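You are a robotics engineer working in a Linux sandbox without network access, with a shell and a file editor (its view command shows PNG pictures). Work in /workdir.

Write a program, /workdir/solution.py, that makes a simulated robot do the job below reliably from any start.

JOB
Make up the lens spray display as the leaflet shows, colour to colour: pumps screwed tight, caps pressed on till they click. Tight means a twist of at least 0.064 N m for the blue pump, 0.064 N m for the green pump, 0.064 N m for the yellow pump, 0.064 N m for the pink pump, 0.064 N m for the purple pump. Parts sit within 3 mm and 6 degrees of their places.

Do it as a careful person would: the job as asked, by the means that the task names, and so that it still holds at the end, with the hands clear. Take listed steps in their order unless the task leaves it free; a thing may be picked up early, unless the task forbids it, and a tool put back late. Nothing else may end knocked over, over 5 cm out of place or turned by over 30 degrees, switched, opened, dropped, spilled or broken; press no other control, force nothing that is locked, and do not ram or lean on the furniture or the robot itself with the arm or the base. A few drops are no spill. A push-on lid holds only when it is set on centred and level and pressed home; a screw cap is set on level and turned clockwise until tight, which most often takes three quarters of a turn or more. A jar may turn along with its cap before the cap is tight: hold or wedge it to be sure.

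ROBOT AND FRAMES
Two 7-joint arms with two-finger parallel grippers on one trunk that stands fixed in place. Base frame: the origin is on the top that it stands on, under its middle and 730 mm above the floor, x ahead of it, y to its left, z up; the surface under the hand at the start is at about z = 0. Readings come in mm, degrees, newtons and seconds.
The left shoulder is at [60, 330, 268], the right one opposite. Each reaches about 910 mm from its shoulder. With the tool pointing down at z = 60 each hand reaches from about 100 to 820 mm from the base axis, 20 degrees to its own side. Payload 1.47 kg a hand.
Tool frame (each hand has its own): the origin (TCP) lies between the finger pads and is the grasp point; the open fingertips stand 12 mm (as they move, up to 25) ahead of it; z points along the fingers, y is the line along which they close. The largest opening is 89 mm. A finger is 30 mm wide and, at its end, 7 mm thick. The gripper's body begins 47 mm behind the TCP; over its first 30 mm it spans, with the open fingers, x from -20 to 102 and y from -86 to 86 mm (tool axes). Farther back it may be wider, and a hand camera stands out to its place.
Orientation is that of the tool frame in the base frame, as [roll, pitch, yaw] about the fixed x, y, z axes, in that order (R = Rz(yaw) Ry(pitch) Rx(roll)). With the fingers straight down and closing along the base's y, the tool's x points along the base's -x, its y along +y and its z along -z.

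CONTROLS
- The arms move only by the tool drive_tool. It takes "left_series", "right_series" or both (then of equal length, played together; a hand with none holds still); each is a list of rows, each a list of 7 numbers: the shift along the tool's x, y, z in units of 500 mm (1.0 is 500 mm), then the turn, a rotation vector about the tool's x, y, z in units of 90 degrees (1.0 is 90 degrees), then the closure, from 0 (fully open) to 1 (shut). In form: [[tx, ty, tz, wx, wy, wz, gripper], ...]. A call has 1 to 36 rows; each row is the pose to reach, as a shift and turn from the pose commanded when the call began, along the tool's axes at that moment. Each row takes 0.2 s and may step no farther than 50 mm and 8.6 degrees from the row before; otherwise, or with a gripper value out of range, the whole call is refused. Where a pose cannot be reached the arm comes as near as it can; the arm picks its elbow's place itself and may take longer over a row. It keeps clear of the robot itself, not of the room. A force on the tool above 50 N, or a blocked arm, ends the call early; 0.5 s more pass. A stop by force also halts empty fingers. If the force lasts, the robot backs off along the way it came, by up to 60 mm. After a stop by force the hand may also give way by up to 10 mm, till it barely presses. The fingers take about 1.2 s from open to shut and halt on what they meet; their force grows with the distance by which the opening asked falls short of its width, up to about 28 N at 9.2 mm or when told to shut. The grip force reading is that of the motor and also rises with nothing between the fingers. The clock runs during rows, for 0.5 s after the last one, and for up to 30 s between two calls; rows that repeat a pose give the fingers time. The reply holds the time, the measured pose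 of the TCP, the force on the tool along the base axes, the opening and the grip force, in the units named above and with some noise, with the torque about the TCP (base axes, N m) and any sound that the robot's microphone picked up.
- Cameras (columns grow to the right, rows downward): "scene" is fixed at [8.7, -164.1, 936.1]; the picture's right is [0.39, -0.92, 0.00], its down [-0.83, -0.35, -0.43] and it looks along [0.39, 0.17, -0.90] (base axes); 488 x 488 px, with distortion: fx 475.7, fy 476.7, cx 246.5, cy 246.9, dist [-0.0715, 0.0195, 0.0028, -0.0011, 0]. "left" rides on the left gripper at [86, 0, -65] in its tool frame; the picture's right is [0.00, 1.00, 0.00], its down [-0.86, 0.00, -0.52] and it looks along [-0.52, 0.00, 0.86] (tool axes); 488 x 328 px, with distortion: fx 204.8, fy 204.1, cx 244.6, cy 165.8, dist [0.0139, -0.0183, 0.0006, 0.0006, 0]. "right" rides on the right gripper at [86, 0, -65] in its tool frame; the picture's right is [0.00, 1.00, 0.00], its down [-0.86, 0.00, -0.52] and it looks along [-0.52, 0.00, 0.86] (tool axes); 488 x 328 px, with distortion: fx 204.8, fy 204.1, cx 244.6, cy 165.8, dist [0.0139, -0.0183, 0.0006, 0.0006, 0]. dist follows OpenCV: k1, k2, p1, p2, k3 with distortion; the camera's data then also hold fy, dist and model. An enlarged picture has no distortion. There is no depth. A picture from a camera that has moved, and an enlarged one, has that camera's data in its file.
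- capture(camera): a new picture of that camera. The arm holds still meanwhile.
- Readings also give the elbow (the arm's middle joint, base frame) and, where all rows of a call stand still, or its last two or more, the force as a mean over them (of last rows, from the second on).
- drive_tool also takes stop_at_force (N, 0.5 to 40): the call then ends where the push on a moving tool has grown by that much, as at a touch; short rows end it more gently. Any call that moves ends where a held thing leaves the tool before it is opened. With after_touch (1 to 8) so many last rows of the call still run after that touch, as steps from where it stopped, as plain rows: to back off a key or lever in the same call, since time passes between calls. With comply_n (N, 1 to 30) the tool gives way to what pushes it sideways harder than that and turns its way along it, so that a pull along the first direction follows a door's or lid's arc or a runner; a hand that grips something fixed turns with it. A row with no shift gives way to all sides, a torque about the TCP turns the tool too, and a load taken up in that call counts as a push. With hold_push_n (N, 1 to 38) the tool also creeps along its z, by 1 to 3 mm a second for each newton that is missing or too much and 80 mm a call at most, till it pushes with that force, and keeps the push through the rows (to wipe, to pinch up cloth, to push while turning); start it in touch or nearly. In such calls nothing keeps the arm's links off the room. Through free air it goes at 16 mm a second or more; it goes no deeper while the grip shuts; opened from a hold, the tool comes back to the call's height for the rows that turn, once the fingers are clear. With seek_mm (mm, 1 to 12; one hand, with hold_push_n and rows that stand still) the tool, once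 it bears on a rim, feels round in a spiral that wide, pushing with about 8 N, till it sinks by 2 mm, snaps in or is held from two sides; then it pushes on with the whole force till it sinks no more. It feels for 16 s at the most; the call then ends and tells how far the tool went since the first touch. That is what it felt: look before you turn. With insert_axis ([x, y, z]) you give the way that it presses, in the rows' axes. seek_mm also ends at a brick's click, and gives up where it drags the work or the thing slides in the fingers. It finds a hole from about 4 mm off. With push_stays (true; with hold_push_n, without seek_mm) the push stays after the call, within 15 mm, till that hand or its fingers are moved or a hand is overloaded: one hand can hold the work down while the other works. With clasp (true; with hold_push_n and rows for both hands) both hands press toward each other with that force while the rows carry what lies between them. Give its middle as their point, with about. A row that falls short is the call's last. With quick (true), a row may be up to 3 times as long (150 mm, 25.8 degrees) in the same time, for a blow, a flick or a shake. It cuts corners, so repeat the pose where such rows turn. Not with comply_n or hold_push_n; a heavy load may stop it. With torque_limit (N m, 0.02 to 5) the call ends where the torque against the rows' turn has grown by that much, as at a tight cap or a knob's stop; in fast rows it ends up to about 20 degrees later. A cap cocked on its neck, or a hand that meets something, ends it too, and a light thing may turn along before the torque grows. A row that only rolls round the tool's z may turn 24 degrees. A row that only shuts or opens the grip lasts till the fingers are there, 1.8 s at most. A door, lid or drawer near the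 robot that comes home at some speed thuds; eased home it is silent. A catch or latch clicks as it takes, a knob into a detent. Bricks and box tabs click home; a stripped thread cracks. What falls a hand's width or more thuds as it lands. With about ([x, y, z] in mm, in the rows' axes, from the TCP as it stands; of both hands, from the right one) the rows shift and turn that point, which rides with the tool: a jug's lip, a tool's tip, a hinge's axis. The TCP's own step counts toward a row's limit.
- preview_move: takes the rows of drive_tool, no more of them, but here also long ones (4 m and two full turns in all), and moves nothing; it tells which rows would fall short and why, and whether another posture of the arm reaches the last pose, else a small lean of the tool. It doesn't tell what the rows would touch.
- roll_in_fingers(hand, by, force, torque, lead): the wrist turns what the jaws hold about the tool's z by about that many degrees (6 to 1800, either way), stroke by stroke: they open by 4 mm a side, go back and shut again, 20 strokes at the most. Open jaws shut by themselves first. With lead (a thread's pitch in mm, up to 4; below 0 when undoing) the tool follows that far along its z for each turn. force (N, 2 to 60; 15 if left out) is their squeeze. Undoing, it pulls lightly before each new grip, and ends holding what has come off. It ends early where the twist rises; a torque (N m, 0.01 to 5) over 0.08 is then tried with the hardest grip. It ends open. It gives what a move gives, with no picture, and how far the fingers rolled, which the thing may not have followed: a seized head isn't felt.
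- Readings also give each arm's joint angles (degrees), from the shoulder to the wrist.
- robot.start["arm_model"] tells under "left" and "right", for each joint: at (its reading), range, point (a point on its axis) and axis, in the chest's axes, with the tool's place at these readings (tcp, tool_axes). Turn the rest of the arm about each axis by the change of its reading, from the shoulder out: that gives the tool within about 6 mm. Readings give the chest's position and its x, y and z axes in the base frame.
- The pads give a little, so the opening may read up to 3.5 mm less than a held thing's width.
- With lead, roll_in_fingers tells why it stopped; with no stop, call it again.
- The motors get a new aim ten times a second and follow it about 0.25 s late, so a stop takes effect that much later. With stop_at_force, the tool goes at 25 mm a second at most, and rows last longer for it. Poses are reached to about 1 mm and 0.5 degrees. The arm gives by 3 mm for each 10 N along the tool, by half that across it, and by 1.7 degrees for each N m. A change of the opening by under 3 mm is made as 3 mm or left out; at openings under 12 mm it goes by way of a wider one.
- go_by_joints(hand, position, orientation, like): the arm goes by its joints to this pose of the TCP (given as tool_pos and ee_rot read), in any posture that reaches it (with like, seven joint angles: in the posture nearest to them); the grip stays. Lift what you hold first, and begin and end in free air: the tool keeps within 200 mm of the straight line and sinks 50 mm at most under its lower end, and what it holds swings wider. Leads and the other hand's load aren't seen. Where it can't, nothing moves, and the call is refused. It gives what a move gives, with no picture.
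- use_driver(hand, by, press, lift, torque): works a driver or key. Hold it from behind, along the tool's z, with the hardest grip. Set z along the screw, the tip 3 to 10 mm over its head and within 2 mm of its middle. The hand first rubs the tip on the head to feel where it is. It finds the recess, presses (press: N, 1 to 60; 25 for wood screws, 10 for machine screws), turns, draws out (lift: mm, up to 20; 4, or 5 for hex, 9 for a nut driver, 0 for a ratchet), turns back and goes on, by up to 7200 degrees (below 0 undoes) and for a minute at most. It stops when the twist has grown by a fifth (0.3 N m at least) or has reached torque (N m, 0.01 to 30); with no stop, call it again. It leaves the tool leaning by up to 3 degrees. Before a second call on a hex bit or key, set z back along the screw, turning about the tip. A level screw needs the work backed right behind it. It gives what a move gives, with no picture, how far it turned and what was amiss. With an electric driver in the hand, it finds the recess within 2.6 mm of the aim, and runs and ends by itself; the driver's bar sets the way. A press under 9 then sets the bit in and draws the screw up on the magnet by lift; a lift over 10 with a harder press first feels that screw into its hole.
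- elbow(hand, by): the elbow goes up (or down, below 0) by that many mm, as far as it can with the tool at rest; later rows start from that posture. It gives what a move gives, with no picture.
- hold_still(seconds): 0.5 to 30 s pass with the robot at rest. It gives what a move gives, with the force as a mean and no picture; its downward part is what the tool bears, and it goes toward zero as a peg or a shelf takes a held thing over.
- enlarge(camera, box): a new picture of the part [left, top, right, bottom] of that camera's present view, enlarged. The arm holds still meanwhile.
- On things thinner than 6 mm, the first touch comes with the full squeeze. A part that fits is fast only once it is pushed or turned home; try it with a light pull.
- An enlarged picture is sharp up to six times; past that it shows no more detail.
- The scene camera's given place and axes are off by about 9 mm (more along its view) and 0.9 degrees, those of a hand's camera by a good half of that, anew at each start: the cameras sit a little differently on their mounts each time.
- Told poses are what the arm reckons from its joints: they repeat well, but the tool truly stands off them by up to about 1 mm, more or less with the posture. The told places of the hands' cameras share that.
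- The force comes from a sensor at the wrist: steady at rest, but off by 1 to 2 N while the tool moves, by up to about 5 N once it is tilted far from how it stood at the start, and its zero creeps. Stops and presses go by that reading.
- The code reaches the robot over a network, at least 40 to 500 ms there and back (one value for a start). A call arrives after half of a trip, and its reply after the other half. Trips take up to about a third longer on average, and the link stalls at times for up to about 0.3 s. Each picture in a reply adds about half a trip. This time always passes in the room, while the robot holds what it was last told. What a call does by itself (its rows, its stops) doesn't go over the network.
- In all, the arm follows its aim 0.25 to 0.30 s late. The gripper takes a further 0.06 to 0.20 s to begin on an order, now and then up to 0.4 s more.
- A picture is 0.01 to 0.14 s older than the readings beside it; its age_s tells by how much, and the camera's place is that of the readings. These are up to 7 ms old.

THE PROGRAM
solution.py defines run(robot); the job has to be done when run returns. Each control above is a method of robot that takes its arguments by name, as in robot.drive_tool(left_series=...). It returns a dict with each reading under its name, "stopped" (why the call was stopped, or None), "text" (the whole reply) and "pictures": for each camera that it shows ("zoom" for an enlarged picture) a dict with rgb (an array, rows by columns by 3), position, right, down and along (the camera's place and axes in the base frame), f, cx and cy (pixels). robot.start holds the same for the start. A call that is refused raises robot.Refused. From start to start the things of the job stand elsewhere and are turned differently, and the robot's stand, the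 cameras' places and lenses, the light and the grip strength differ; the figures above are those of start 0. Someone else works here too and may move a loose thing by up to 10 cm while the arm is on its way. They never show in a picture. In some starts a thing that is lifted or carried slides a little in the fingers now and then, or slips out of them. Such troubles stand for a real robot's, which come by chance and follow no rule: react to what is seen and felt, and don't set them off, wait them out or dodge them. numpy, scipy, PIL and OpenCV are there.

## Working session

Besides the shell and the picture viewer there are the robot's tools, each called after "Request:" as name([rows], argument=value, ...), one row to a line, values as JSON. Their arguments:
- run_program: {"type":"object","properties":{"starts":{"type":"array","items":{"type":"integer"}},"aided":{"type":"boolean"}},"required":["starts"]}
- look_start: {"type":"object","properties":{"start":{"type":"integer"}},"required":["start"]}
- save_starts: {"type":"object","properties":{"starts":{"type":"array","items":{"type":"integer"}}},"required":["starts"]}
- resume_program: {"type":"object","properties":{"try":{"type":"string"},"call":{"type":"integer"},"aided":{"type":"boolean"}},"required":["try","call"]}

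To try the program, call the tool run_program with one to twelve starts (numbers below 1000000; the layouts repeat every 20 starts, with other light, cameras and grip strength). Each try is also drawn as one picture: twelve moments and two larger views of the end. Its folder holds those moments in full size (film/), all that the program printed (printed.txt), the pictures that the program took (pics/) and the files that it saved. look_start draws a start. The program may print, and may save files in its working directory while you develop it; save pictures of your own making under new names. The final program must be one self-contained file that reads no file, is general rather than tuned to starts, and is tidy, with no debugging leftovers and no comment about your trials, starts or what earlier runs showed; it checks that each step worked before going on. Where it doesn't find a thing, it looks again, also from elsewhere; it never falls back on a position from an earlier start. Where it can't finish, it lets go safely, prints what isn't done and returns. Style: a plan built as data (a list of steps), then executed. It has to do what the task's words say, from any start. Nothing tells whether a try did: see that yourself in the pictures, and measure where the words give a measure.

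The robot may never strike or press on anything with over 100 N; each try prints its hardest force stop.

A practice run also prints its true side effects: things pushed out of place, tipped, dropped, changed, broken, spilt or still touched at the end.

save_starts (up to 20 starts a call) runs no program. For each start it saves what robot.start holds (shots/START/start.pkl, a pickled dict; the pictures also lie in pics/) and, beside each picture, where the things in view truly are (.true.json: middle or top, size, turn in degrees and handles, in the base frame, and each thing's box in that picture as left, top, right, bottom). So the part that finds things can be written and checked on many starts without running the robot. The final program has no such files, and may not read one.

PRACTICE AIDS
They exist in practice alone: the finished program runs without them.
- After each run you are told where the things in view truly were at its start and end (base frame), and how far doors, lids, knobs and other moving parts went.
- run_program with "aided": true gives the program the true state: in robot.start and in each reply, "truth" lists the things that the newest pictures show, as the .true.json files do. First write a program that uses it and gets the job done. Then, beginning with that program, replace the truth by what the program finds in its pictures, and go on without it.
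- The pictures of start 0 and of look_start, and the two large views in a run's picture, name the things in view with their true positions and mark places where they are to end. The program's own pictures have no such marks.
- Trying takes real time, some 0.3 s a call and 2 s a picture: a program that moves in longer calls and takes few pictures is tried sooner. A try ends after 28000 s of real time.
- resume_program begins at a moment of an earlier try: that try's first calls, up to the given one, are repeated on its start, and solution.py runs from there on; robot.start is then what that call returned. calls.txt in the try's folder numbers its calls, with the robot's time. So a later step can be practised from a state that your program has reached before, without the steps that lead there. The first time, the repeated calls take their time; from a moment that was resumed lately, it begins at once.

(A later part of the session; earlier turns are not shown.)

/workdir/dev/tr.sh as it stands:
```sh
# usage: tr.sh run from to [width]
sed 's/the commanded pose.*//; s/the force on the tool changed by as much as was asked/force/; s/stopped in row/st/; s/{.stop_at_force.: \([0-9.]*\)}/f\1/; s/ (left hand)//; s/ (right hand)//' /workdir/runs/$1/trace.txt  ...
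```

Request:
run_program(starts=[310000,310001,310003,310004,310006,310014,310018,310019,310011,310012,310009,310017])

```text
start 310000: the program ran to its end; ended at 934 s after 453 calls; force stops 0; side effects: none; picture: runs/050_start310000/film.png
truly, at the start (base frame, mm): counter block middle [361.0, -54.0, 14.0], turned -88.0 degrees; blue bottle middle [373.0, 178.0, 39.0], turned -83.0 degrees; green bottle middle [171.0, 120.0, 39.0], turned 62.0 degrees; yellow bottle middle [462.0, 231.0, 39.0], turned -27.0 degrees; pink bottle middle [229.0, 27.0, 39.0], turned -25.0 degrees; purple bottle middle [105.0, 187.0, 39.0], turned -146.0 degrees; header card middle [407.0, -318.0, 83.0], turned -1.0 degrees; blue pump middle [481.0, 129.0, 12.0], turned -124.0 degrees; blue cap middle [254.0, -48.0, 12.0], turned 97.0 degrees; green pump middle [547.0, -130.0, 49.0], turned 108.0 degrees; green cap middle [578.0, 180.0, 12.0], turned 113.0 degrees; yellow pump middle [213.0, -240.0, 12.0], turned -111.0 degrees; yellow cap middle [285.0, 40.0, 12.0], turned -141.0 degrees; pink pump middle [434.0, -121.0, 12.0], turned 89.0 degrees; pink cap middle [379.0, -224.0, 12.0], turned 127.0 degrees; purple pump middle [273.0, -226.0, 12.0], turned -86.0 degrees
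truly, at the end (base frame, mm): counter block middle [360.0, -54.0, 14.0], turned -89.0 degrees; blue bottle middle [347.0, 46.0, 47.0], turned -178.0 degrees; green bottle middle [348.0, -5.0, 47.0], turned -88.0 degrees; yellow bottle middle [349.0, -55.0, 47.0], turned -179.0 degrees; pink bottle middle [349.0, -104.0, 47.0], turned -89.0 degrees; purple bottle middle [350.0, -154.0, 47.0], turned 91.0 degrees; header card middle [387.0, -53.0, 88.0], turned 91.0 degrees; blue pump middle [347.0, 46.0, 67.0], turned 108.0 degrees; blue cap middle [347.0, 46.0, 102.0], turned 166.0 degrees; green pump middle [348.0, -5.0, 67.0], turned -123.0 degrees; green cap middle [348.0, -5.0, 102.0], turned -147.0 degrees; yellow pump middle [349.0, -55.0, 67.0], turned -162.0 degrees; yellow cap middle [349.0, -55.0, 102.0], turned -167.0 degrees; pink pump middle [349.0, -104.0, 67.0], turned -134.0 degrees; pink cap middle [349.0, -104.0, 102.0], turned -124.0 degrees; purple pump middle [350.0, -154.0, 67.0], turned 161.0 degrees
 449  921.4   top 0.94 0.02 None
The display is made up.
calls 453 t 934.0 cpu 92 seeks (1, 0)

start 310001: the program ran to its end; ended at 906 s after 491 calls; force stops 0; side effects: none; picture: runs/050_start310001/film.png
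truly, at the start (base frame, mm): counter block middle [380.0, 20.0, 14.0], turned -90.0 degrees; blue bottle middle [191.0, 122.0, 39.0], turned -5.0 degrees; green bottle middle [530.0, 355.0, 39.0], turned -2.0 degrees; yellow bottle middle [462.0, 189.0, 39.0], turned 77.0 degrees; pink bottle middle [304.0, 271.0, 39.0], turned -84.0 degrees; purple bottle middle [129.0, 251.0, 39.0], turned 7.0 degrees; header card middle [363.0, -200.0, 83.0], turned -1.0 degrees; blue pump middle [421.0, 277.0, 12.0], turned -13.0 degrees; blue cap middle [189.0, 42.0, 12.0], turned -174.0 degrees; green pump middle [473.0, -274.0, 12.0], turned 160.0 degrees; green cap middle [458.0, -37.0, 12.0], turned 167.0 degrees; yellow pump middle [457.0, -93.0, 12.0], turned 63.0 degrees; yellow cap middle [379.0, -136.0, 12.0], turned -88.0 degrees; pink pump middle [283.0, -50.0, 12.0], turned -96.0 degrees; pink cap middle [306.0, 111.0, 12.0], turned -148.0 degrees; purple pump middle [252.0, -131.0, 12.0], turned 161.0 degrees
truly, at the end (base frame, mm): counter block middle [380.0, 20.0, 14.0], turned -90.0 degrees; blue bottle middle [368.0, 120.0, 47.0], turned -179.0 degrees; green bottle middle [368.0, 70.0, 47.0], turned -90.0 degrees; yellow bottle middle [368.0, 20.0, 47.0], turned -90.0 degrees; pink bottle middle [368.0, -30.0, 47.0], turned -179.0 degrees; purple bottle middle [369.0, -80.0, 47.0], turned -179.0 degrees; header card middle [408.0, 21.0, 88.0], turned -90.0 degrees; blue pump middle [368.0, 120.0, 67.0], turned 92.0 degrees; blue cap middle [368.0, 120.0, 102.0], turned -7.0 degrees; green pump middle [368.0, 70.0, 67.0], turned -164.0 degrees; green cap middle [368.0, 70.0, 102.0], turned 140.0 degrees; yellow pump middle [368.0, 20.0, 67.0],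 turned 148.0 degrees; yellow cap middle [368.0, 20.0, 102.0], turned -15.0 degrees; pink pump middle [368.0, -30.0, 67.0], turned -177.0 degrees; pink cap middle [368.0, -30.0, 102.0], turned -91.0 degrees; purple pump middle [369.0, -80.0, 67.0], turned 151.0 degrees
 309  565.6 slide [56.  0.]
 448  828.0 slide [-57.9  -2.3]
 487  894.8   top 0.94 0.33 None
The display is made up.
calls 491 t 906.3 cpu 95 seeks (1, 0)

start 310003: the program ran to its end; ended at 952 s after 511 calls; force stops 0; side effects: none; picture: runs/050_start310003/film.png
truly, at the start (base frame, mm): counter block middle [330.0, 20.0, 14.0], turned -90.0 degrees; blue bottle middle [387.0, 279.0, 39.0], turned 5.0 degrees; green bottle middle [115.0, 129.0, 39.0], turned 51.0 degrees; yellow bottle middle [364.0, 226.0, 39.0], turned -116.0 degrees; pink bottle middle [147.0, 270.0, 39.0], turned 3.0 degrees; purple bottle middle [218.0, 225.0, 39.0], turned -178.0 degrees; header card middle [336.0, -229.0, 83.0], turned 5.0 degrees; blue pump middle [135.0, 1.0, 12.0], turned 93.0 degrees; blue cap middle [397.0, 86.0, 12.0], turned 85.0 degrees; green pump middle [191.0, -3.0, 12.0], turned 120.0 degrees; green cap middle [190.0, 69.0, 12.0], turned -118.0 degrees; yellow pump middle [468.0, 229.0, 12.0], turned -86.0 degrees; yellow cap middle [259.0, -25.0, 12.0], turned -135.0 degrees; pink pump middle [213.0, 132.0, 12.0], turned -26.0 degrees; purple pump middle [411.0, -128.0, 12.0], turned -84.0 degrees; purple cap middle [289.0, 241.0, 12.0], turned -51.0 degrees
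truly, at the end (base frame, mm): counter block middle [331.0, 20.0, 14.0], turned -91.0 degrees; blue bottle middle [320.0, 120.0, 47.0], turned -90.0 degrees; green bottle middle [320.0, 70.0, 47.0], turned 89.0 degrees; yellow bottle middle [319.0, 19.0, 47.0], turned 179.0 degrees; pink bottle middle [318.0, -30.0, 47.0], turned 0.0 degrees; purple bottle middle [317.0, -80.0, 47.0], turned -91.0 degrees; header card middle [358.0, 20.0, 88.0], turned 89.0 degrees; blue pump middle [320.0, 120.0, 67.0], turned -61.0 degrees; blue cap middle [320.0, 120.0, 102.0], turned -168.0 degrees; green pump middle [320.0, 70.0, 67.0], turned 29.0 degrees; green cap middle [320.0, 70.0, 102.0], turned 2.0 degrees; yellow pump middle [319.0, 19.0, 67.0], turned -151.0 degrees; yellow cap middle [319.0, 19.0, 102.0], turned 10.0 degrees; pink pump middle [318.0, -30.0, 67.0], turned -166.0 degrees; pink cap middle [318.0, -30.0, 102.0], turned -132.0 degrees; purple pump middle [317.0, -80.0, 67.0], turned -30.0 degrees
 271  493.6 laid aside pink pump
 336  606.9 laid aside purple pump
 385  702.6 !! press cap (blue cap) : the fingers did not shut on the blue cap as they should
 386  704.0 search ['blue cap']
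 396  717.7   watch blue cap 0.70 6 [  9.6 -91.5   0.   -0.   -0.   31.5]  
 507  940.8   top 0.94 0.18 None
The display is made up.
calls 511 t 952.1 cpu 98 seeks (1, 0)

start 310004: the program ran to its end; ended at 1012 s after 486 calls; force stops 0; side effects: none; picture: runs/050_start310004/film.png
truly, at the start (base frame, mm): counter block middle [330.0, 20.0, 14.0], turned -90.0 degrees; blue bottle middle [465.0, 310.0, 39.0], turned -60.0 degrees; green bottle middle [229.0, 186.0, 39.0], turned 128.0 degrees; yellow bottle middle [225.0, 315.0, 39.0], turned -72.0 degrees; pink bottle middle [395.0, 315.0, 39.0], turned 44.0 degrees; purple bottle middle [35.0, 213.0, 39.0], turned -88.0 degrees; header card middle [355.0, -241.0, 83.0], turned 31.0 degrees; blue pump middle [329.0, 219.0, 11.0], turned 113.0 degrees; green pump middle [425.0, -111.0, 12.0], turned 146.0 degrees; green cap middle [400.0, -11.0, 12.0], turned 70.0 degrees; yellow pump middle [467.0, 220.0, 12.0], turned -97.0 degrees; yellow cap middle [179.0, -162.0, 12.0], turned -48.0 degrees; pink pump middle [386.0, 232.0, 11.0], turned -9.0 degrees; pink cap middle [239.0, 54.0, 12.0], turned -45.0 degrees; purple pump middle [499.0, 44.0, 12.0], turned 90.0 degrees; purple cap middle [76.0, -48.0, 12.0], turned -162.0 degrees
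truly, at the end (base frame, mm): counter block middle [329.0, 19.0, 14.0], turned -91.0 degrees; blue bottle middle [318.0, 119.0, 47.0], turned 180.0 degrees; green bottle middle [318.0, 69.0, 47.0], turned 91.0 degrees; yellow bottle middle [317.0, 20.0, 47.0], turned 180.0 degrees; pink bottle middle [317.0, -30.0, 47.0], turned 0.0 degrees; purple bottle middle [316.0, -80.0, 47.0], turned 90.0 degrees; header card middle [357.0, 20.0, 88.0], turned 89.0 degrees; blue pump middle [318.0, 119.0, 67.0], turned 33.0 degrees; blue cap middle [318.0, 119.0, 102.0], turned 52.0 degrees; green pump middle [318.0, 69.0, 67.0], turned 149.0 degrees; green cap middle [318.0, 69.0, 102.0], turned 34.0 degrees; yellow pump middle [317.0, 20.0, 67.0], turned 165.0 degrees; yellow cap middle [317.0, 20.0, 102.0], turned 87.0 degrees; pink pump middle [317.0, -30.0, 67.0], turned 164.0 degrees; pink cap middle [317.0, -30.0, 102.0], turned -164.0 degrees; purple pump middle [316.0, -80.0, 67.0], turned 151.0 degrees
 254  529.2 slide [ 16. -20.]
 309  644.6 slide [ -8.9 -64. ]
 446  927.3 slide [-9.4 83.4]
 482  998.7   top 0.93 0.38 None
The display is made up.
calls 486 t 1011.6 cpu 98 seeks (1, 0)

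start 310006: the program ran to its end; ended at 1146 s after 504 calls; force stops 0; side effects: none; picture: runs/050_start310006/film.png
truly, at the start (base frame, mm): counter block middle [287.0, 33.0, 14.0], turned -82.0 degrees; blue bottle middle [102.0, 81.0, 39.0], turned -53.0 degrees; green bottle middle [165.0, 146.0, 39.0], turned -54.0 degrees; yellow bottle middle [392.0, 145.0, 39.0], turned -7.0 degrees; pink bottle middle [458.0, 324.0, 39.0], turned -140.0 degrees; purple bottle middle [233.0, 244.0, 39.0], turned 4.0 degrees; header card middle [315.0, -243.0, 83.0], turned 2.0 degrees; blue pump middle [494.0, 201.0, 12.0], turned 97.0 degrees; blue cap middle [384.0, 90.0, 12.0], turned 137.0 degrees; green pump middle [497.0, 114.0, 11.0], turned -20.0 degrees; green cap middle [178.0, -63.0, 12.0], turned 90.0 degrees; yellow pump middle [177.0, 67.0, 12.0], turned -130.0 degrees; yellow cap middle [440.0, -176.0, 12.0], turned -112.0 degrees; pink pump middle [417.0, 213.0, 12.0], turned 24.0 degrees; pink cap middle [90.0, -14.0, 12.0], turned 38.0 degrees; purple pump middle [464.0, -138.0, 11.0], turned -82.0 degrees
truly, at the end (base frame, mm): counter block middle [287.0, 32.0, 14.0], turned -83.0 degrees; blue bottle middle [262.0, 129.0, 47.0], turned -172.0 degrees; green bottle middle [269.0, 80.0, 47.0], turned 98.0 degrees; yellow bottle middle [275.0, 30.0, 47.0], turned -82.0 degrees; pink bottle middle [282.0, -19.0, 47.0], turned 99.0 degrees; purple bottle middle [288.0, -69.0, 47.0], turned -82.0 degrees; header card middle [314.0, 35.0, 88.0], turned 97.0 degrees; blue pump middle [262.0, 129.0, 67.0], turned 173.0 degrees; blue cap middle [262.0, 129.0, 102.0], turned -177.0 degrees; green pump middle [269.0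, 80.0, 67.0], turned 52.0 degrees; green cap middle [269.0, 80.0, 102.0], turned -155.0 degrees; yellow pump middle [275.0, 30.0, 67.0], turned -138.0 degrees; yellow cap middle [275.0, 30.0, 102.0], turned 11.0 degrees; pink pump middle [282.0, -19.0, 67.0], turned -137.0 degrees; pink cap middle [282.0, -19.0, 102.0], turned -68.0 degrees; purple pump middle [288.0, -69.0, 67.0], turned -8.0 degrees
 259  579.1 slide [-32.  -0.]
 331  743.5 laid aside purple pump
 456 1035.0 slide [32.2 -0. ]
 500 1126.8   top 0.94 0.10 None
The display is made up.
calls 504 t 1145.8 cpu 93 seeks (2, 0)

start 310014: the program ran to its end; ended at 907 s after 498 calls; force stops 0; side effects: none; picture: runs/050_start310014/film.png
truly, at the start (base frame, mm): counter block middle [395.0, -73.0, 14.0], turned -91.0 degrees; blue bottle middle [264.0, 138.0, 39.0], turned 72.0 degrees; green bottle middle [329.0, 149.0, 39.0], turned 38.0 degrees; yellow bottle middle [201.0, 142.0, 39.0], turned -149.0 degrees; pink bottle middle [214.0, 213.0, 39.0], turned -72.0 degrees; purple bottle middle [270.0, -167.0, 39.0], turned -73.0 degrees; header card middle [334.0, -247.0, 83.0], turned 4.0 degrees; blue pump middle [257.0, -4.0, 12.0], turned 12.0 degrees; blue cap middle [296.0, 199.0, 12.0], turned 48.0 degrees; green pump middle [488.0, 120.0, 12.0], turned 45.0 degrees; green cap middle [424.0, 155.0, 12.0], turned 164.0 degrees; yellow pump middle [491.0, -292.0, 12.0], turned 80.0 degrees; yellow cap middle [363.0, 89.0, 12.0], turned -74.0 degrees; pink pump middle [540.0, 52.0, 12.0], turned -82.0 degrees; pink cap middle [544.0, -269.0, 12.0], turned 67.0 degrees; purple pump middle [388.0, -369.0, 12.0], turned -28.0 degrees
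truly, at the end (base frame, mm): counter block middle [395.0, -73.0, 14.0], turned -91.0 degrees; blue bottle middle [385.0, 27.0, 47.0], turned -90.0 degrees; green bottle middle [384.0, -23.0, 47.0], turned -1.0 degrees; yellow bottle middle [383.0, -73.0, 47.0], turned 89.0 degrees; pink bottle middle [382.0, -122.0, 47.0], turned -1.0 degrees; purple bottle middle [381.0, -172.0, 47.0], turned -91.0 degrees; header card middle [422.0, -73.0, 88.0], turned 89.0 degrees; blue pump middle [385.0, 27.0, 67.0], turned 136.0 degrees; blue cap middle [385.0, 27.0, 102.0], turned 51.0 degrees; green pump middle [384.0, -23.0, 67.0], turned 179.0 degrees; green cap middle [384.0, -23.0, 102.0], turned -19.0 degrees; yellow pump middle [383.0, -73.0, 67.0], turned 149.0 degrees; yellow cap middle [383.0, -73.0, 102.0], turned -45.0 degrees; pink pump middle [382.0, -122.0, 67.0], turned -180.0 degrees; pink cap middle [382.0, -122.0, 102.0], turned -119.0 degrees; purple pump middle [381.0, -172.0, 67.0], turned 134.0 degrees
 311  559.5 slide [-16.1 -60. ]
 330  589.9 !! fit pump (pink pump) : the pink pump is not where it was
 457  826.8 slide [15.6 58.6]
 494  895.7   top 0.93 0.13 None
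The display is made up.
calls 498 t 907.3 cpu 107 seeks (0, 0)

start 310018: the program ran to its end; ended at 938 s after 493 calls; force stops 0; side effects: none; picture: runs/050_start310018/film.png
truly, at the start (base frame, mm): counter block middle [389.0, 43.0, 14.0], turned -75.0 degrees; blue bottle middle [537.0, 190.0, 39.0], turned -111.0 degrees; green bottle middle [168.0, 7.0, 39.0], turned 27.0 degrees; yellow bottle middle [284.0, 131.0, 39.0], turned -11.0 degrees; pink bottle middle [266.0, 268.0, 39.0], turned -6.0 degrees; purple bottle middle [456.0, 240.0, 39.0], turned 58.0 degrees; header card middle [285.0, -221.0, 83.0], turned -31.0 degrees; blue pump middle [524.0, 295.0, 12.0], turned -2.0 degrees; blue cap middle [256.0, 217.0, 12.0], turned 51.0 degrees; green pump middle [263.0, -22.0, 12.0], turned -170.0 degrees; green cap middle [488.0, 342.0, 12.0], turned -145.0 degrees; yellow cap middle [382.0, 263.0, 12.0], turned 70.0 degrees; pink pump middle [505.0, 130.0, 49.0], turned -90.0 degrees; pink cap middle [208.0, 234.0, 12.0], turned 74.0 degrees; purple pump middle [461.0, -170.0, 12.0], turned -109.0 degrees; purple cap middle [175.0, -107.0, 12.0], turned 83.0 degrees
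truly, at the end (base frame, mm): counter block middle [389.0, 43.0, 14.0], turned -75.0 degrees; blue bottle middle [351.0, 136.0, 47.0], turned 107.0 degrees; green bottle middle [364.0, 88.0, 47.0], turned -74.0 degrees; yellow bottle middle [378.0, 40.0, 47.0], turned -74.0 degrees; pink bottle middle [391.0, -9.0, 47.0], turned -76.0 degrees; purple bottle middle [404.0, -57.0, 47.0], turned 15.0 degrees; header card middle [415.0, 51.0, 88.0], turned -75.0 degrees; blue pump middle [351.0, 136.0, 67.0], turned -179.0 degrees; blue cap middle [351.0, 136.0, 102.0], turned -101.0 degrees; green pump middle [364.0, 88.0, 67.0], turned 166.0 degrees; green cap middle [364.0, 88.0, 102.0], turned 104.0 degrees; yellow pump middle [378.0, 40.0, 67.0], turned 177.0 degrees; yellow cap middle [378.0, 40.0, 102.0], turned 164.0 degrees; pink pump middle [391.0, -9.0, 67.0], turned 144.0 degrees; pink cap middle [391.0, -9.0, 102.0], turned -77.0 degrees; purple pump middle [404.0, -57.0, 67.0], turned -165.0 degrees
 267  508.6 laid aside blue pump
 312  591.2 slide [-16.  40.]
 449  849.8 slide [ 15.3 -40.1]
 489  923.0   top 0.93 0.11 None
The display is made up.
calls 493 t 938.0 cpu 99 seeks (0, 0)

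start 310019: the program ran to its end; ended at 940 s after 474 calls; force stops 0; side effects: none; picture: runs/050_start310019/film.png
truly, at the start (base frame, mm): counter block middle [346.0, -41.0, 14.0], turned -96.0 degrees; blue bottle middle [124.0, 179.0, 39.0], turned -99.0 degrees; green bottle middle [127.0, 60.0, 39.0], turned -78.0 degrees; yellow bottle middle [476.0, 250.0, 39.0], turned -140.0 degrees; pink bottle middle [219.0, 171.0, 39.0], turned -3.0 degrees; purple bottle middle [218.0, -15.0, 39.0], turned -69.0 degrees; header card middle [460.0, -254.0, 83.0], turned -5.0 degrees; blue pump middle [396.0, 149.0, 12.0], turned 90.0 degrees; blue cap middle [264.0, -42.0, 12.0], turned 7.0 degrees; green pump middle [297.0, -292.0, 12.0], turned -171.0 degrees; green cap middle [519.0, 158.0, 12.0], turned 115.0 degrees; yellow pump middle [449.0, -168.0, 12.0], turned -140.0 degrees; yellow cap middle [453.0, -100.0, 12.0], turned 132.0 degrees; pink pump middle [293.0, 151.0, 12.0], turned -90.0 degrees; pink cap middle [266.0, 58.0, 12.0], turned -179.0 degrees; purple pump middle [451.0, 36.0, 12.0], turned 80.0 degrees
truly, at the end (base frame, mm): counter block middle [345.0, -41.0, 14.0], turned -96.0 degrees; blue bottle middle [344.0, 60.0, 47.0], turned 85.0 degrees; green bottle middle [338.0, 10.0, 47.0], turned 175.0 degrees; yellow bottle middle [333.0, -40.0, 47.0], turned 85.0 degrees; pink bottle middle [328.0, -89.0, 47.0], turned -95.0 degrees; purple bottle middle [323.0, -139.0, 47.0], turned -96.0 degrees; header card middle [373.0, -43.0, 88.0], turned -96.0 degrees; blue pump middle [344.0, 60.0, 67.0], turned 40.0 degrees; blue cap middle [344.0, 60.0, 102.0], turned -93.0 degrees; green pump middle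 [338.0, 10.0, 67.0], turned 161.0 degrees; green cap middle [338.0, 10.0, 102.0], turned -149.0 degrees; yellow pump middle [333.0, -40.0, 67.0], turned 164.0 degrees; yellow cap middle [333.0, -40.0, 102.0], turned -61.0 degrees; pink pump middle [328.0, -89.0, 67.0], turned 26.0 degrees; pink cap middle [328.0, -89.0, 102.0], turned 19.0 degrees; purple pump middle [323.0, -139.0, 67.0], turned 39.0 degrees
 318  625.9 laid aside yellow pump
 470  928.0   top 0.94 0.38 None
The display is made up.
calls 474 t 939.9 cpu 95 seeks (1, 0)

start 310011: the program ran to its end; ended at 1081 s after 576 calls; force stops 0; side effects: none; picture: runs/050_start310011/film.png
truly, at the start (base frame, mm): counter block middle [300.0, 57.0, 14.0], turned -91.0 degrees; blue bottle middle [256.0, 294.0, 39.0], turned -61.0 degrees; green bottle middle [170.0, -27.0, 39.0], turned 71.0 degrees; yellow bottle middle [394.0, 297.0, 39.0], turned 97.0 degrees; pink bottle middle [46.0, 238.0, 39.0], turned -43.0 degrees; purple bottle middle [88.0, 160.0, 39.0], turned -178.0 degrees; header card middle [336.0, -217.0, 83.0], turned 0.0 degrees; blue pump middle [337.0, -128.0, 12.0], turned -84.0 degrees; blue cap middle [227.0, 241.0, 12.0], turned 121.0 degrees; green pump middle [379.0, -306.0, 12.0], turned -56.0 degrees; green cap middle [211.0, -111.0, 12.0], turned 176.0 degrees; yellow pump middle [152.0, 103.0, 12.0], turned 17.0 degrees; yellow cap middle [307.0, 268.0, 12.0], turned 26.0 degrees; pink pump middle [141.0, 235.0, 12.0], turned -171.0 degrees; pink cap middle [224.0, -4.0, 12.0], turned 1.0 degrees; purple pump middle [411.0, 176.0, 12.0], turned -19.0 degrees
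truly, at the end (base frame, mm): counter block middle [300.0, 56.0, 14.0], turned -92.0 degrees; blue bottle middle [291.0, 156.0, 47.0], turned 179.0 degrees; green bottle middle [289.0, 106.0, 47.0], turned -91.0 degrees; yellow bottle middle [287.0, 56.0, 47.0], turned 89.0 degrees; pink bottle middle [286.0, 6.0, 47.0], turned -90.0 degrees; purple bottle middle [285.0, -44.0, 47.0], turned 179.0 degrees; header card middle [326.0, 57.0, 88.0], turned 88.0 degrees; blue pump middle [291.0, 156.0, 67.0], turned -150.0 degrees; blue cap middle [291.0, 156.0, 102.0], turned -54.0 degrees; green pump middle [289.0, 106.0, 67.0], turned -136.0 degrees; green cap middle [289.0, 106.0, 102.0], turned -84.0 degrees; yellow pump middle [287.0, 56.0, 67.0], turned 179.0 degrees; yellow cap middle [287.0, 56.0, 102.0], turned -63.0 degrees; pink pump middle [286.0, 6.0, 67.0], turned 161.0 degrees; pink cap middle [286.0, 6.0, 102.0], turned 74.0 degrees; purple pump middle [285.0, -44.0, 67.0], turned 135.0 degrees
  99  183.5 !! seat bottle (pink bottle) : the hand did not get down to the pink bottle
 100  185.3 search ['pink bottle']
 260  472.2 laid aside blue pump
 321  585.4 laid aside pink pump
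 327  592.1 !! fit pump (pink pump) : the pink pump is not where it was
 328  594.7 slide [-24.  -19.9]
The display is made up.
calls 576 t 1080.6 cpu 105 seeks (3, 1)

start 310012: the program ran to its end; ended at 1018 s after 537 calls; force stops 0; side effects: none; picture: runs/050_start310012/film.png
truly, at the start (base frame, mm): counter block middle [413.0, -85.0, 14.0], turned -89.0 degrees; blue bottle middle [384.0, 135.0, 39.0], turned 97.0 degrees; green bottle middle [302.0, 109.0, 39.0], turned 82.0 degrees; yellow bottle middle [476.0, 235.0, 39.0], turned -10.0 degrees; pink bottle middle [323.0, 34.0, 39.0], turned -87.0 degrees; purple bottle middle [193.0, 215.0, 39.0], turned -27.0 degrees; header card middle [272.0, -308.0, 83.0], turned -3.0 degrees; blue pump middle [511.0, -280.0, 12.0], turned 162.0 degrees; blue cap middle [159.0, -140.0, 12.0], turned 162.0 degrees; green pump middle [555.0, 77.0, 12.0], turned -123.0 degrees; green cap middle [478.0, 154.0, 12.0], turned -14.0 degrees; yellow pump middle [294.0, -152.0, 12.0], turned -125.0 degrees; yellow cap middle [223.0, 64.0, 12.0], turned 129.0 degrees; pink pump middle [547.0, -42.0, 12.0], turned -103.0 degrees; pink cap middle [238.0, -56.0, 12.0], turned -131.0 degrees; purple pump middle [176.0, 38.0, 12.0], turned 114.0 degrees
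truly, at the end (base frame, mm): counter block middle [412.0, -85.0, 14.0], turned -90.0 degrees; blue bottle middle [400.0, 15.0, 47.0], turned 0.0 degrees; green bottle middle [400.0, -35.0, 47.0], turned -88.0 degrees; yellow bottle middle [400.0, -85.0, 47.0], turned 1.0 degrees; pink bottle middle [401.0, -135.0, 47.0], turned -180.0 degrees; purple bottle middle [401.0, -185.0, 47.0], turned -179.0 degrees; header card middle [439.0, -84.0, 88.0], turned -90.0 degrees; blue pump middle [400.0, 15.0, 67.0], turned 121.0 degrees; blue cap middle [400.0, 15.0, 102.0], turned 31.0 degrees; green pump middle [400.0, -35.0, 67.0], turned -41.0 degrees; green cap middle [400.0, -35.0, 102.0], turned -104.0 degrees; yellow pump middle [400.0, -85.0, 67.0], turned -178.0 degrees; yellow cap middle [400.0, -85.0, 102.0], turned -33.0 degrees; pink pump middle [401.0, -135.0, 67.0], turned 165.0 degrees; pink cap middle [401.0, -135.0, 102.0], turned 133.0 degrees; purple pump middle [401.0, -185.0, 67.0], turned 166.0 degrees
 277  522.5 laid aside green pump
 290  529.8 !! fit pump (green pump) : the green pump is not where it was
 291  532.8 slide [  -7.6 -160. ]
 472  894.2 slide [  8.2 157.8]
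 533 1006.1   top 0.93 0.26 None
The display is made up.
calls 537 t 1018.2 cpu 101 seeks (1, 0)

start 310009: the program ran to its end; ended at 930 s after 490 calls; force stops 0; side effects: none; picture: runs/050_start310009/film.png
truly, at the start (base frame, mm): counter block middle [337.0, 64.0, 14.0], turned -85.0 degrees; blue bottle middle [249.0, 211.0, 39.0], turned 134.0 degrees; green bottle middle [89.0, 241.0, 39.0], turned 87.0 degrees; yellow bottle middle [237.0, -37.0, 39.0], turned 15.0 degrees; pink bottle middle [174.0, 171.0, 39.0], turned 127.0 degrees; purple bottle middle [368.0, 243.0, 39.0], turned -120.0 degrees; header card middle [426.0, -215.0, 83.0], turned -3.0 degrees; blue pump middle [492.0, -148.0, 12.0], turned -26.0 degrees; blue cap middle [263.0, -199.0, 12.0], turned 173.0 degrees; green pump middle [495.0, 122.0, 12.0], turned 81.0 degrees; green cap middle [214.0, -158.0, 12.0], turned -55.0 degrees; yellow pump middle [423.0, -144.0, 12.0], turned -152.0 degrees; yellow cap middle [233.0, 60.0, 12.0], turned -104.0 degrees; pink pump middle [448.0, 242.0, 12.0], turned -88.0 degrees; pink cap middle [358.0, -112.0, 12.0], turned 15.0 degrees; purple pump middle [127.0, -29.0, 12.0], turned -21.0 degrees
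truly, at the end (base frame, mm): counter block middle [334.0, 65.0, 14.0], turned -85.0 degrees; blue bottle middle [313.0, 163.0, 47.0], turned 6.0 degrees; green bottle middle [318.0, 113.0, 47.0], turned 96.0 degrees; yellow bottle middle [322.0, 64.0, 47.0], turned -84.0 degrees; pink bottle middle [327.0, 14.0, 47.0], turned -84.0 degrees; purple bottle middle [331.0, -36.0, 47.0], turned -174.0 degrees; header card middle [360.0, 67.0, 88.0], turned -85.0 degrees; blue pump middle [313.0, 163.0, 67.0], turned 111.0 degrees; blue cap middle [313.0, 163.0, 102.0], turned 78.0 degrees; green pump middle [318.0, 113.0, 67.0], turned -174.0 degrees; green cap middle [318.0, 113.0, 102.0], turned -131.0 degrees; yellow pump middle [322.0, 64.0, 67.0], turned 154.0 degrees; yellow cap middle [322.0, 64.0, 102.0], turned -140.0 degrees; pink pump middle [327.0, 14.0, 67.0], turned -158.0 degrees; pink cap middle [327.0, 14.0, 102.0], turned -114.0 degrees; purple pump middle [331.0, -36.0, 67.0], turned -134.0 degrees
 306  596.6 slide [-24. -20.]
 448  851.6 slide [22.6 17. ]
 486  915.1   top 0.94 0.16 None
The display is made up.
calls 490 t 930.3 cpu 86 seeks (3, 1)

start 310017: the program ran to its end; ended at 989 s after 501 calls; force stops 0; side effects: none; picture: runs/050_start310017/film.png
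truly, at the start (base frame, mm): counter block middle [376.0, -64.0, 14.0], turned -90.0 degrees; blue bottle middle [203.0, 74.0, 39.0], turned -10.0 degrees; green bottle middle [261.0, 21.0, 39.0], turned 171.0 degrees; yellow bottle middle [376.0, 146.0, 39.0], turned -55.0 degrees; pink bottle middle [276.0, -129.0, 39.0], turned 72.0 degrees; purple bottle middle [167.0, 220.0, 39.0], turned -170.0 degrees; header card middle [380.0, -303.0, 83.0], turned 0.0 degrees; blue pump middle [544.0, -250.0, 12.0], turned 97.0 degrees; blue cap middle [230.0, -42.0, 12.0], turned 38.0 degrees; green pump middle [199.0, -331.0, 12.0], turned -20.0 degrees; green cap middle [308.0, 80.0, 12.0], turned -10.0 degrees; yellow pump middle [443.0, 220.0, 12.0], turned 23.0 degrees; yellow cap middle [184.0, -249.0, 12.0], turned -125.0 degrees; pink pump middle [498.0, 122.0, 12.0], turned 102.0 degrees; pink cap middle [294.0, -40.0, 12.0], turned 104.0 degrees; purple pump middle [310.0, -245.0, 12.0], turned -171.0 degrees
truly, at the end (base frame, mm): counter block middle [376.0, -64.0, 14.0], turned -90.0 degrees; blue bottle middle [364.0, 36.0, 47.0], turned -179.0 degrees; green bottle middle [364.0, -14.0, 47.0], turned 91.0 degrees; yellow bottle middle [364.0, -64.0, 47.0], turned 179.0 degrees; pink bottle middle [365.0, -114.0, 47.0], turned -90.0 degrees; purple bottle middle [364.0, -164.0, 47.0], turned -90.0 degrees; header card middle [403.0, -63.0, 88.0], turned 90.0 degrees; blue pump middle [364.0, 36.0, 67.0], turned 179.0 degrees; blue cap middle [364.0, 36.0, 102.0], turned -30.0 degrees; green pump middle [364.0, -14.0, 67.0], turned 121.0 degrees; green cap middle [364.0, -14.0, 102.0], turned 89.0 degrees; yellow pump middle [364.0, -64.0, 67.0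], turned 179.0 degrees; yellow cap middle [364.0, -64.0, 102.0], turned 35.0 degrees; pink pump middle [365.0, -114.0, 67.0], turned 165.0 degrees; pink cap middle [365.0, -114.0, 102.0], turned 169.0 degrees; purple pump middle [364.0, -164.0, 67.0], turned 149.0 degrees
 139  256.8 !! fit pump (blue pump) : the fingers did not shut on the blue pump as they should
 140  258.5 search ['blue pump']
 150  275.0   watch blue pump 0.39 6 [ 0.  0.  0.  0.  0. -0.] LOST 
 154  283.7   watch blue pump 0.39 9 [ 0.  0.  0.  0.  0. -0.] LOST 
 158  292.5   watch blue pump 0.17 9 [ 0.  0.  0.  0.  0. -0.] LOST 
 163  303.2   watch blue pump 0.24 9 [ 0.  0.  0.  0.  0. -0.] LOST 
The display is made up.
calls 501 t 988.9 cpu 108 seeks (2, 0)
```

```bash
cd /workdir; ls; ls src; wc -l src/*.py; diff -r src /tmp/src_050 && echo same
```

```text
dev
last.sh
mont.py
pics
runs
shots
solution.py
src
start0
truth.py
a_geometry.py
b_motion.py
c_vision.py
d_models.py
e_finding.py
f_bench.py
g_grasps.py
h_handling.py
i_steps.py
j_plan.py
   205 src/a_geometry.py
   318 src/b_motion.py
   302 src/c_vision.py
   142 src/d_models.py
   237 src/e_finding.py
   206 src/f_bench.py
   204 src/g_grasps.py
   290 src/h_handling.py
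   259 src/i_steps.py
    84 src/j_plan.py
  2247 total
same
```

```bash
cd /workdir; sh dev/tr.sh 050_start310017 125 265 200 | head -170
```

```text
 128  237.5   refind block 0.76 2 [ 0.3 -0.2  0.   0.  -0.   0.2]  
 128  237.5   sight [ 0.1  0.1 -0.1  0.1 -0.1 -0. ]
 128  237.5   offset purple bottle 0.79 -0.58 None None
 128  237.5 STEP fit pump (blue pump) 1
 128  237.5 TAKE blue pump left lean 15 90 at [ 543.  -242.2   11.4]
 136  247.8   refind blue pump 0.66 4 [-0.  -0.2  0.   0.2 -0.   0. ]  
 137  253.9     l drive f5 [ 537.  -235.5   32. ] w 39.20 F [-0.2 -0.2  0.4] M [0.05, -0.02, 0.0] []
 139  256.8 !! fit pump (blue pump) : the fingers did not shut on the blue pump as they should
 139  256.8 recover
 140  258.5 search ['blue pump']
 150  275.0   watch blue pump 0.39 6 [ 0.  0.  0.  0.  0. -0.] LOST 
 154  283.7   watch blue pump 0.39 9 [ 0.  0.  0.  0.  0. -0.] LOST 
 158  292.5   watch blue pump 0.17 9 [ 0.  0.  0.  0.  0. -0.] LOST 
 163  303.2   watch blue pump 0.24 9 [ 0.  0.  0.  0.  0. -0.] LOST 
 167  313.4   watch blue pump 0.57 9 [ -3.7 -24.6 -78.8  -6.1  14.6  -0.8]  
 167  313.4 STEP fit pump (green pump) 1
 167  313.4 TAKE green pump right lean 42 50 at [ 206.4 -333.6   11.4]
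 174  327.6   refind green pump 0.82 4 [-0.   0.3  0.2  0.   0.  -0. ]  
 175  333.8     r drive f5 [ 216.3 -343.5   35.3] w 35.20 F [-0.5  0.   0.4] M [-0.01, -0.1, -0.03] []
 176  335.2   gripped 22.00 [ 0.7  0.   0.4  0.  -0.  -0. ]
 180  341.8   refind block 0.75 1 [ 0.9  1.3  0.  -0.  -0.  -0.5]  
 180  341.8   sight [-1.2 -0.8  1.   0.  -0.   0.2]
 181  345.2     r drive f4 [347.5   1.6 155.9] w 22.00 F [1.5 0.2 0.5] M [0.03, 0.18, -0.16] []
 183  345.2   refind block 0.78 2 [-0.   0.9  0.  -0.  -0.  -0.1]  
 183  345.2   sight [-1.3 -0.9  1.   0.1 -0.1  0.3]
 184  352.6     r drive f3 [346.8   3.   93.5] w 22.00 F [1.3 0.2 0.9] M [0.0, 0.13, -0.15] ["st 27: force; 
 186  356.0 SCREW green pump right 320.00
 190  360.6   refind block 0.84 2 [-2.1 -0.8  0.   0.  -0.   0.4]  
 190  360.6   sight [-0.   0.   0.2  0.1  0.   0. ]
 191  366.2     r drive f5 [364.1 -13.8 109.6] w 31.50 F [ 0.1 -0.5  0.3] M [0.07, 0.0, 0.0] []
 193  373.6     r drive {'hold_push_n': 4, 'torque_limit': 0.11} [364.2 -13.4 107.1] w 22.80 F [-0.2 -1.   3.6] M [0.01, 0.04, 0.02] []
 196  379.2     r drive f5 [364.1 -13.6 107.2] w 32.00 F [ 0.2 -0.1  0.4] M [0.02, 0.0, 0.01] []
 198  386.8     r drive {'hold_push_n': 4, 'torque_limit': 0.11} [364.6 -13.4 104.4] w 22.50 F [-0.4 -0.8  3.1] M [-0.03, 0.02, 0.02] []
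 201  392.6     r drive f5 [364.2 -13.5 104. ] w 31.50 F [-0.1 -0.3  0.2] M [0.02, -0.04, 0.02] []
 203  396.1     r drive {'hold_push_n': 4, 'torque_limit': 0.11} [364.4 -13.8 103.6] w 22.80 F [ 0.2 -0.9  0.6] M [0.03, -0.02, -0.07] ['st 9: the torque grew by the amount asked; 
 206  400.0     r drive f5 [364.6 -13.4 103.7] w 32.00 F [ 0.  -0.2  0.1] M [0.02, -0.04, 0.0] []
 208  403.1     r drive {'hold_push_n': 4, 'torque_limit': 0.11} [365.1 -13.7 103.9] w 22.00 F [-0.3 -0.4  0.9] M [0.06, -0.01, -0.04] ['st 4: the torque grew by the amount asked; 
 210  405.9 STEP fit pump (yellow pump) 1
 210  405.9 TAKE yellow pump left lean 20 70 at [447.7 222.3  11.4]
 217  416.9   refind yellow pump 0.45 4 [0.  0.4 0.5 0.6 0.  0. ]  
 218  423.8     l drive f5 [464.5 229.5  30.9] w 38.80 F [-0.2 -0.6  0.6] M [0.12, -0.06, -0.03] []
 219  425.3   gripped 22.80 [-0.6 -0.   0.1 -0.   0.   0. ]
 223  430.9   refind block 0.74 1 [ 0.1  0.9  0.   0.  -0.  -0.2]  
 223  430.9   sight [ 0.   0.1  0.1  0.1 -0.  -0. ]
 224  434.1     l drive f4 [344.8 -63.3 161.3] w 22.80 F [-0.5 -0.3  1.2] M [0.01, 0.16, 0.03] []
 226  434.1   refind block 0.71 2 [-0.2 -0.1  0.   0.   0.   0.1]  
 226  434.1   sight [-0.1  0.1  0.1  0.1  0.1  0. ]
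 227  441.6     l drive f3 [345.1 -64.1  96.9] w 22.80 F [-0.8  0.   1.8] M [0.05, 0.11, 0.03] ["st 28: force; 
 229  444.4 SCREW yellow pump right 320.00
 234  453.7   refind block 0.78 2 [0.5 1.1 0.  0.  0.  0.1]  
 234  453.7   sight [ 0.  -0.1  0.4 -0.   0.1  0. ]
 235  459.5     r drive f5 [364.6 -63.9 110. ] w 31.50 F [ 0.2 -0.3  0.2] M [0.03, 0.01, 0.01] []
 237  467.0     r drive {'hold_push_n': 4, 'torque_limit': 0.11} [364.5 -64.  107. ] w 22.80 F [-0.6 -0.7  3.3] M [0.01, 0.04, 0.01] []
 240  472.9     r drive f5 [365.6 -64.1 107.1] w 32.00 F [ 0.1 -0.1  0.2] M [0.0, -0.02, 0.0] []
 242  480.4     r drive {'hold_push_n': 4, 'torque_limit': 0.11} [364.8 -64.1 104.1] w 22.00 F [-1.6  0.   3.5] M [-0.04, 0.16, 0.02] []
 245  486.1     r drive f5 [364.2 -64.8 103.8] w 31.50 F [ 0.3 -0.2  0.4] M [0.02, 0.02, 0.0] []
 247  489.6     r drive {'hold_push_n': 4, 'torque_limit': 0.11} [364.2 -64.7 103.7] w 22.80 F [0.  0.3 1.4] M [0.01, 0.02, -0.08] ['st 8: the torque grew by the amount asked; 
 250  493.4     r drive f5 [365.3 -64.3 105. ] w 32.00 F [ 0.1 -0.2  0.3] M [0.0, -0.01, -0.01] []
 252  496.1     r drive {'hold_push_n': 4, 'torque_limit': 0.11} [365.  -63.7 104.5] w 22.00 F [ 0.  -0.4  0.7] M [0.02, -0.02, 0.0] ['st 3: the torque grew by the amount asked; 
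 254  498.6 STEP fit pump (pink pump) 1
 254  498.6 TAKE pink pump right lean 20 70 at [495.4 129.1  11.4]
 260  503.4   refind pink pump 0.75 4 [-0.  -0.6 -1.  -0.1 -0.  -0. ]  
 261  509.6     r drive f5 [491.7 146.2  30.5] w 46.50 F [ 0.5 -0.2  0.5] M [0.04, 0.05, -0.04] []
 262  511.2   gripped 22.80 [ 0.1 -0.   0.2  0.   0.   0. ]
```

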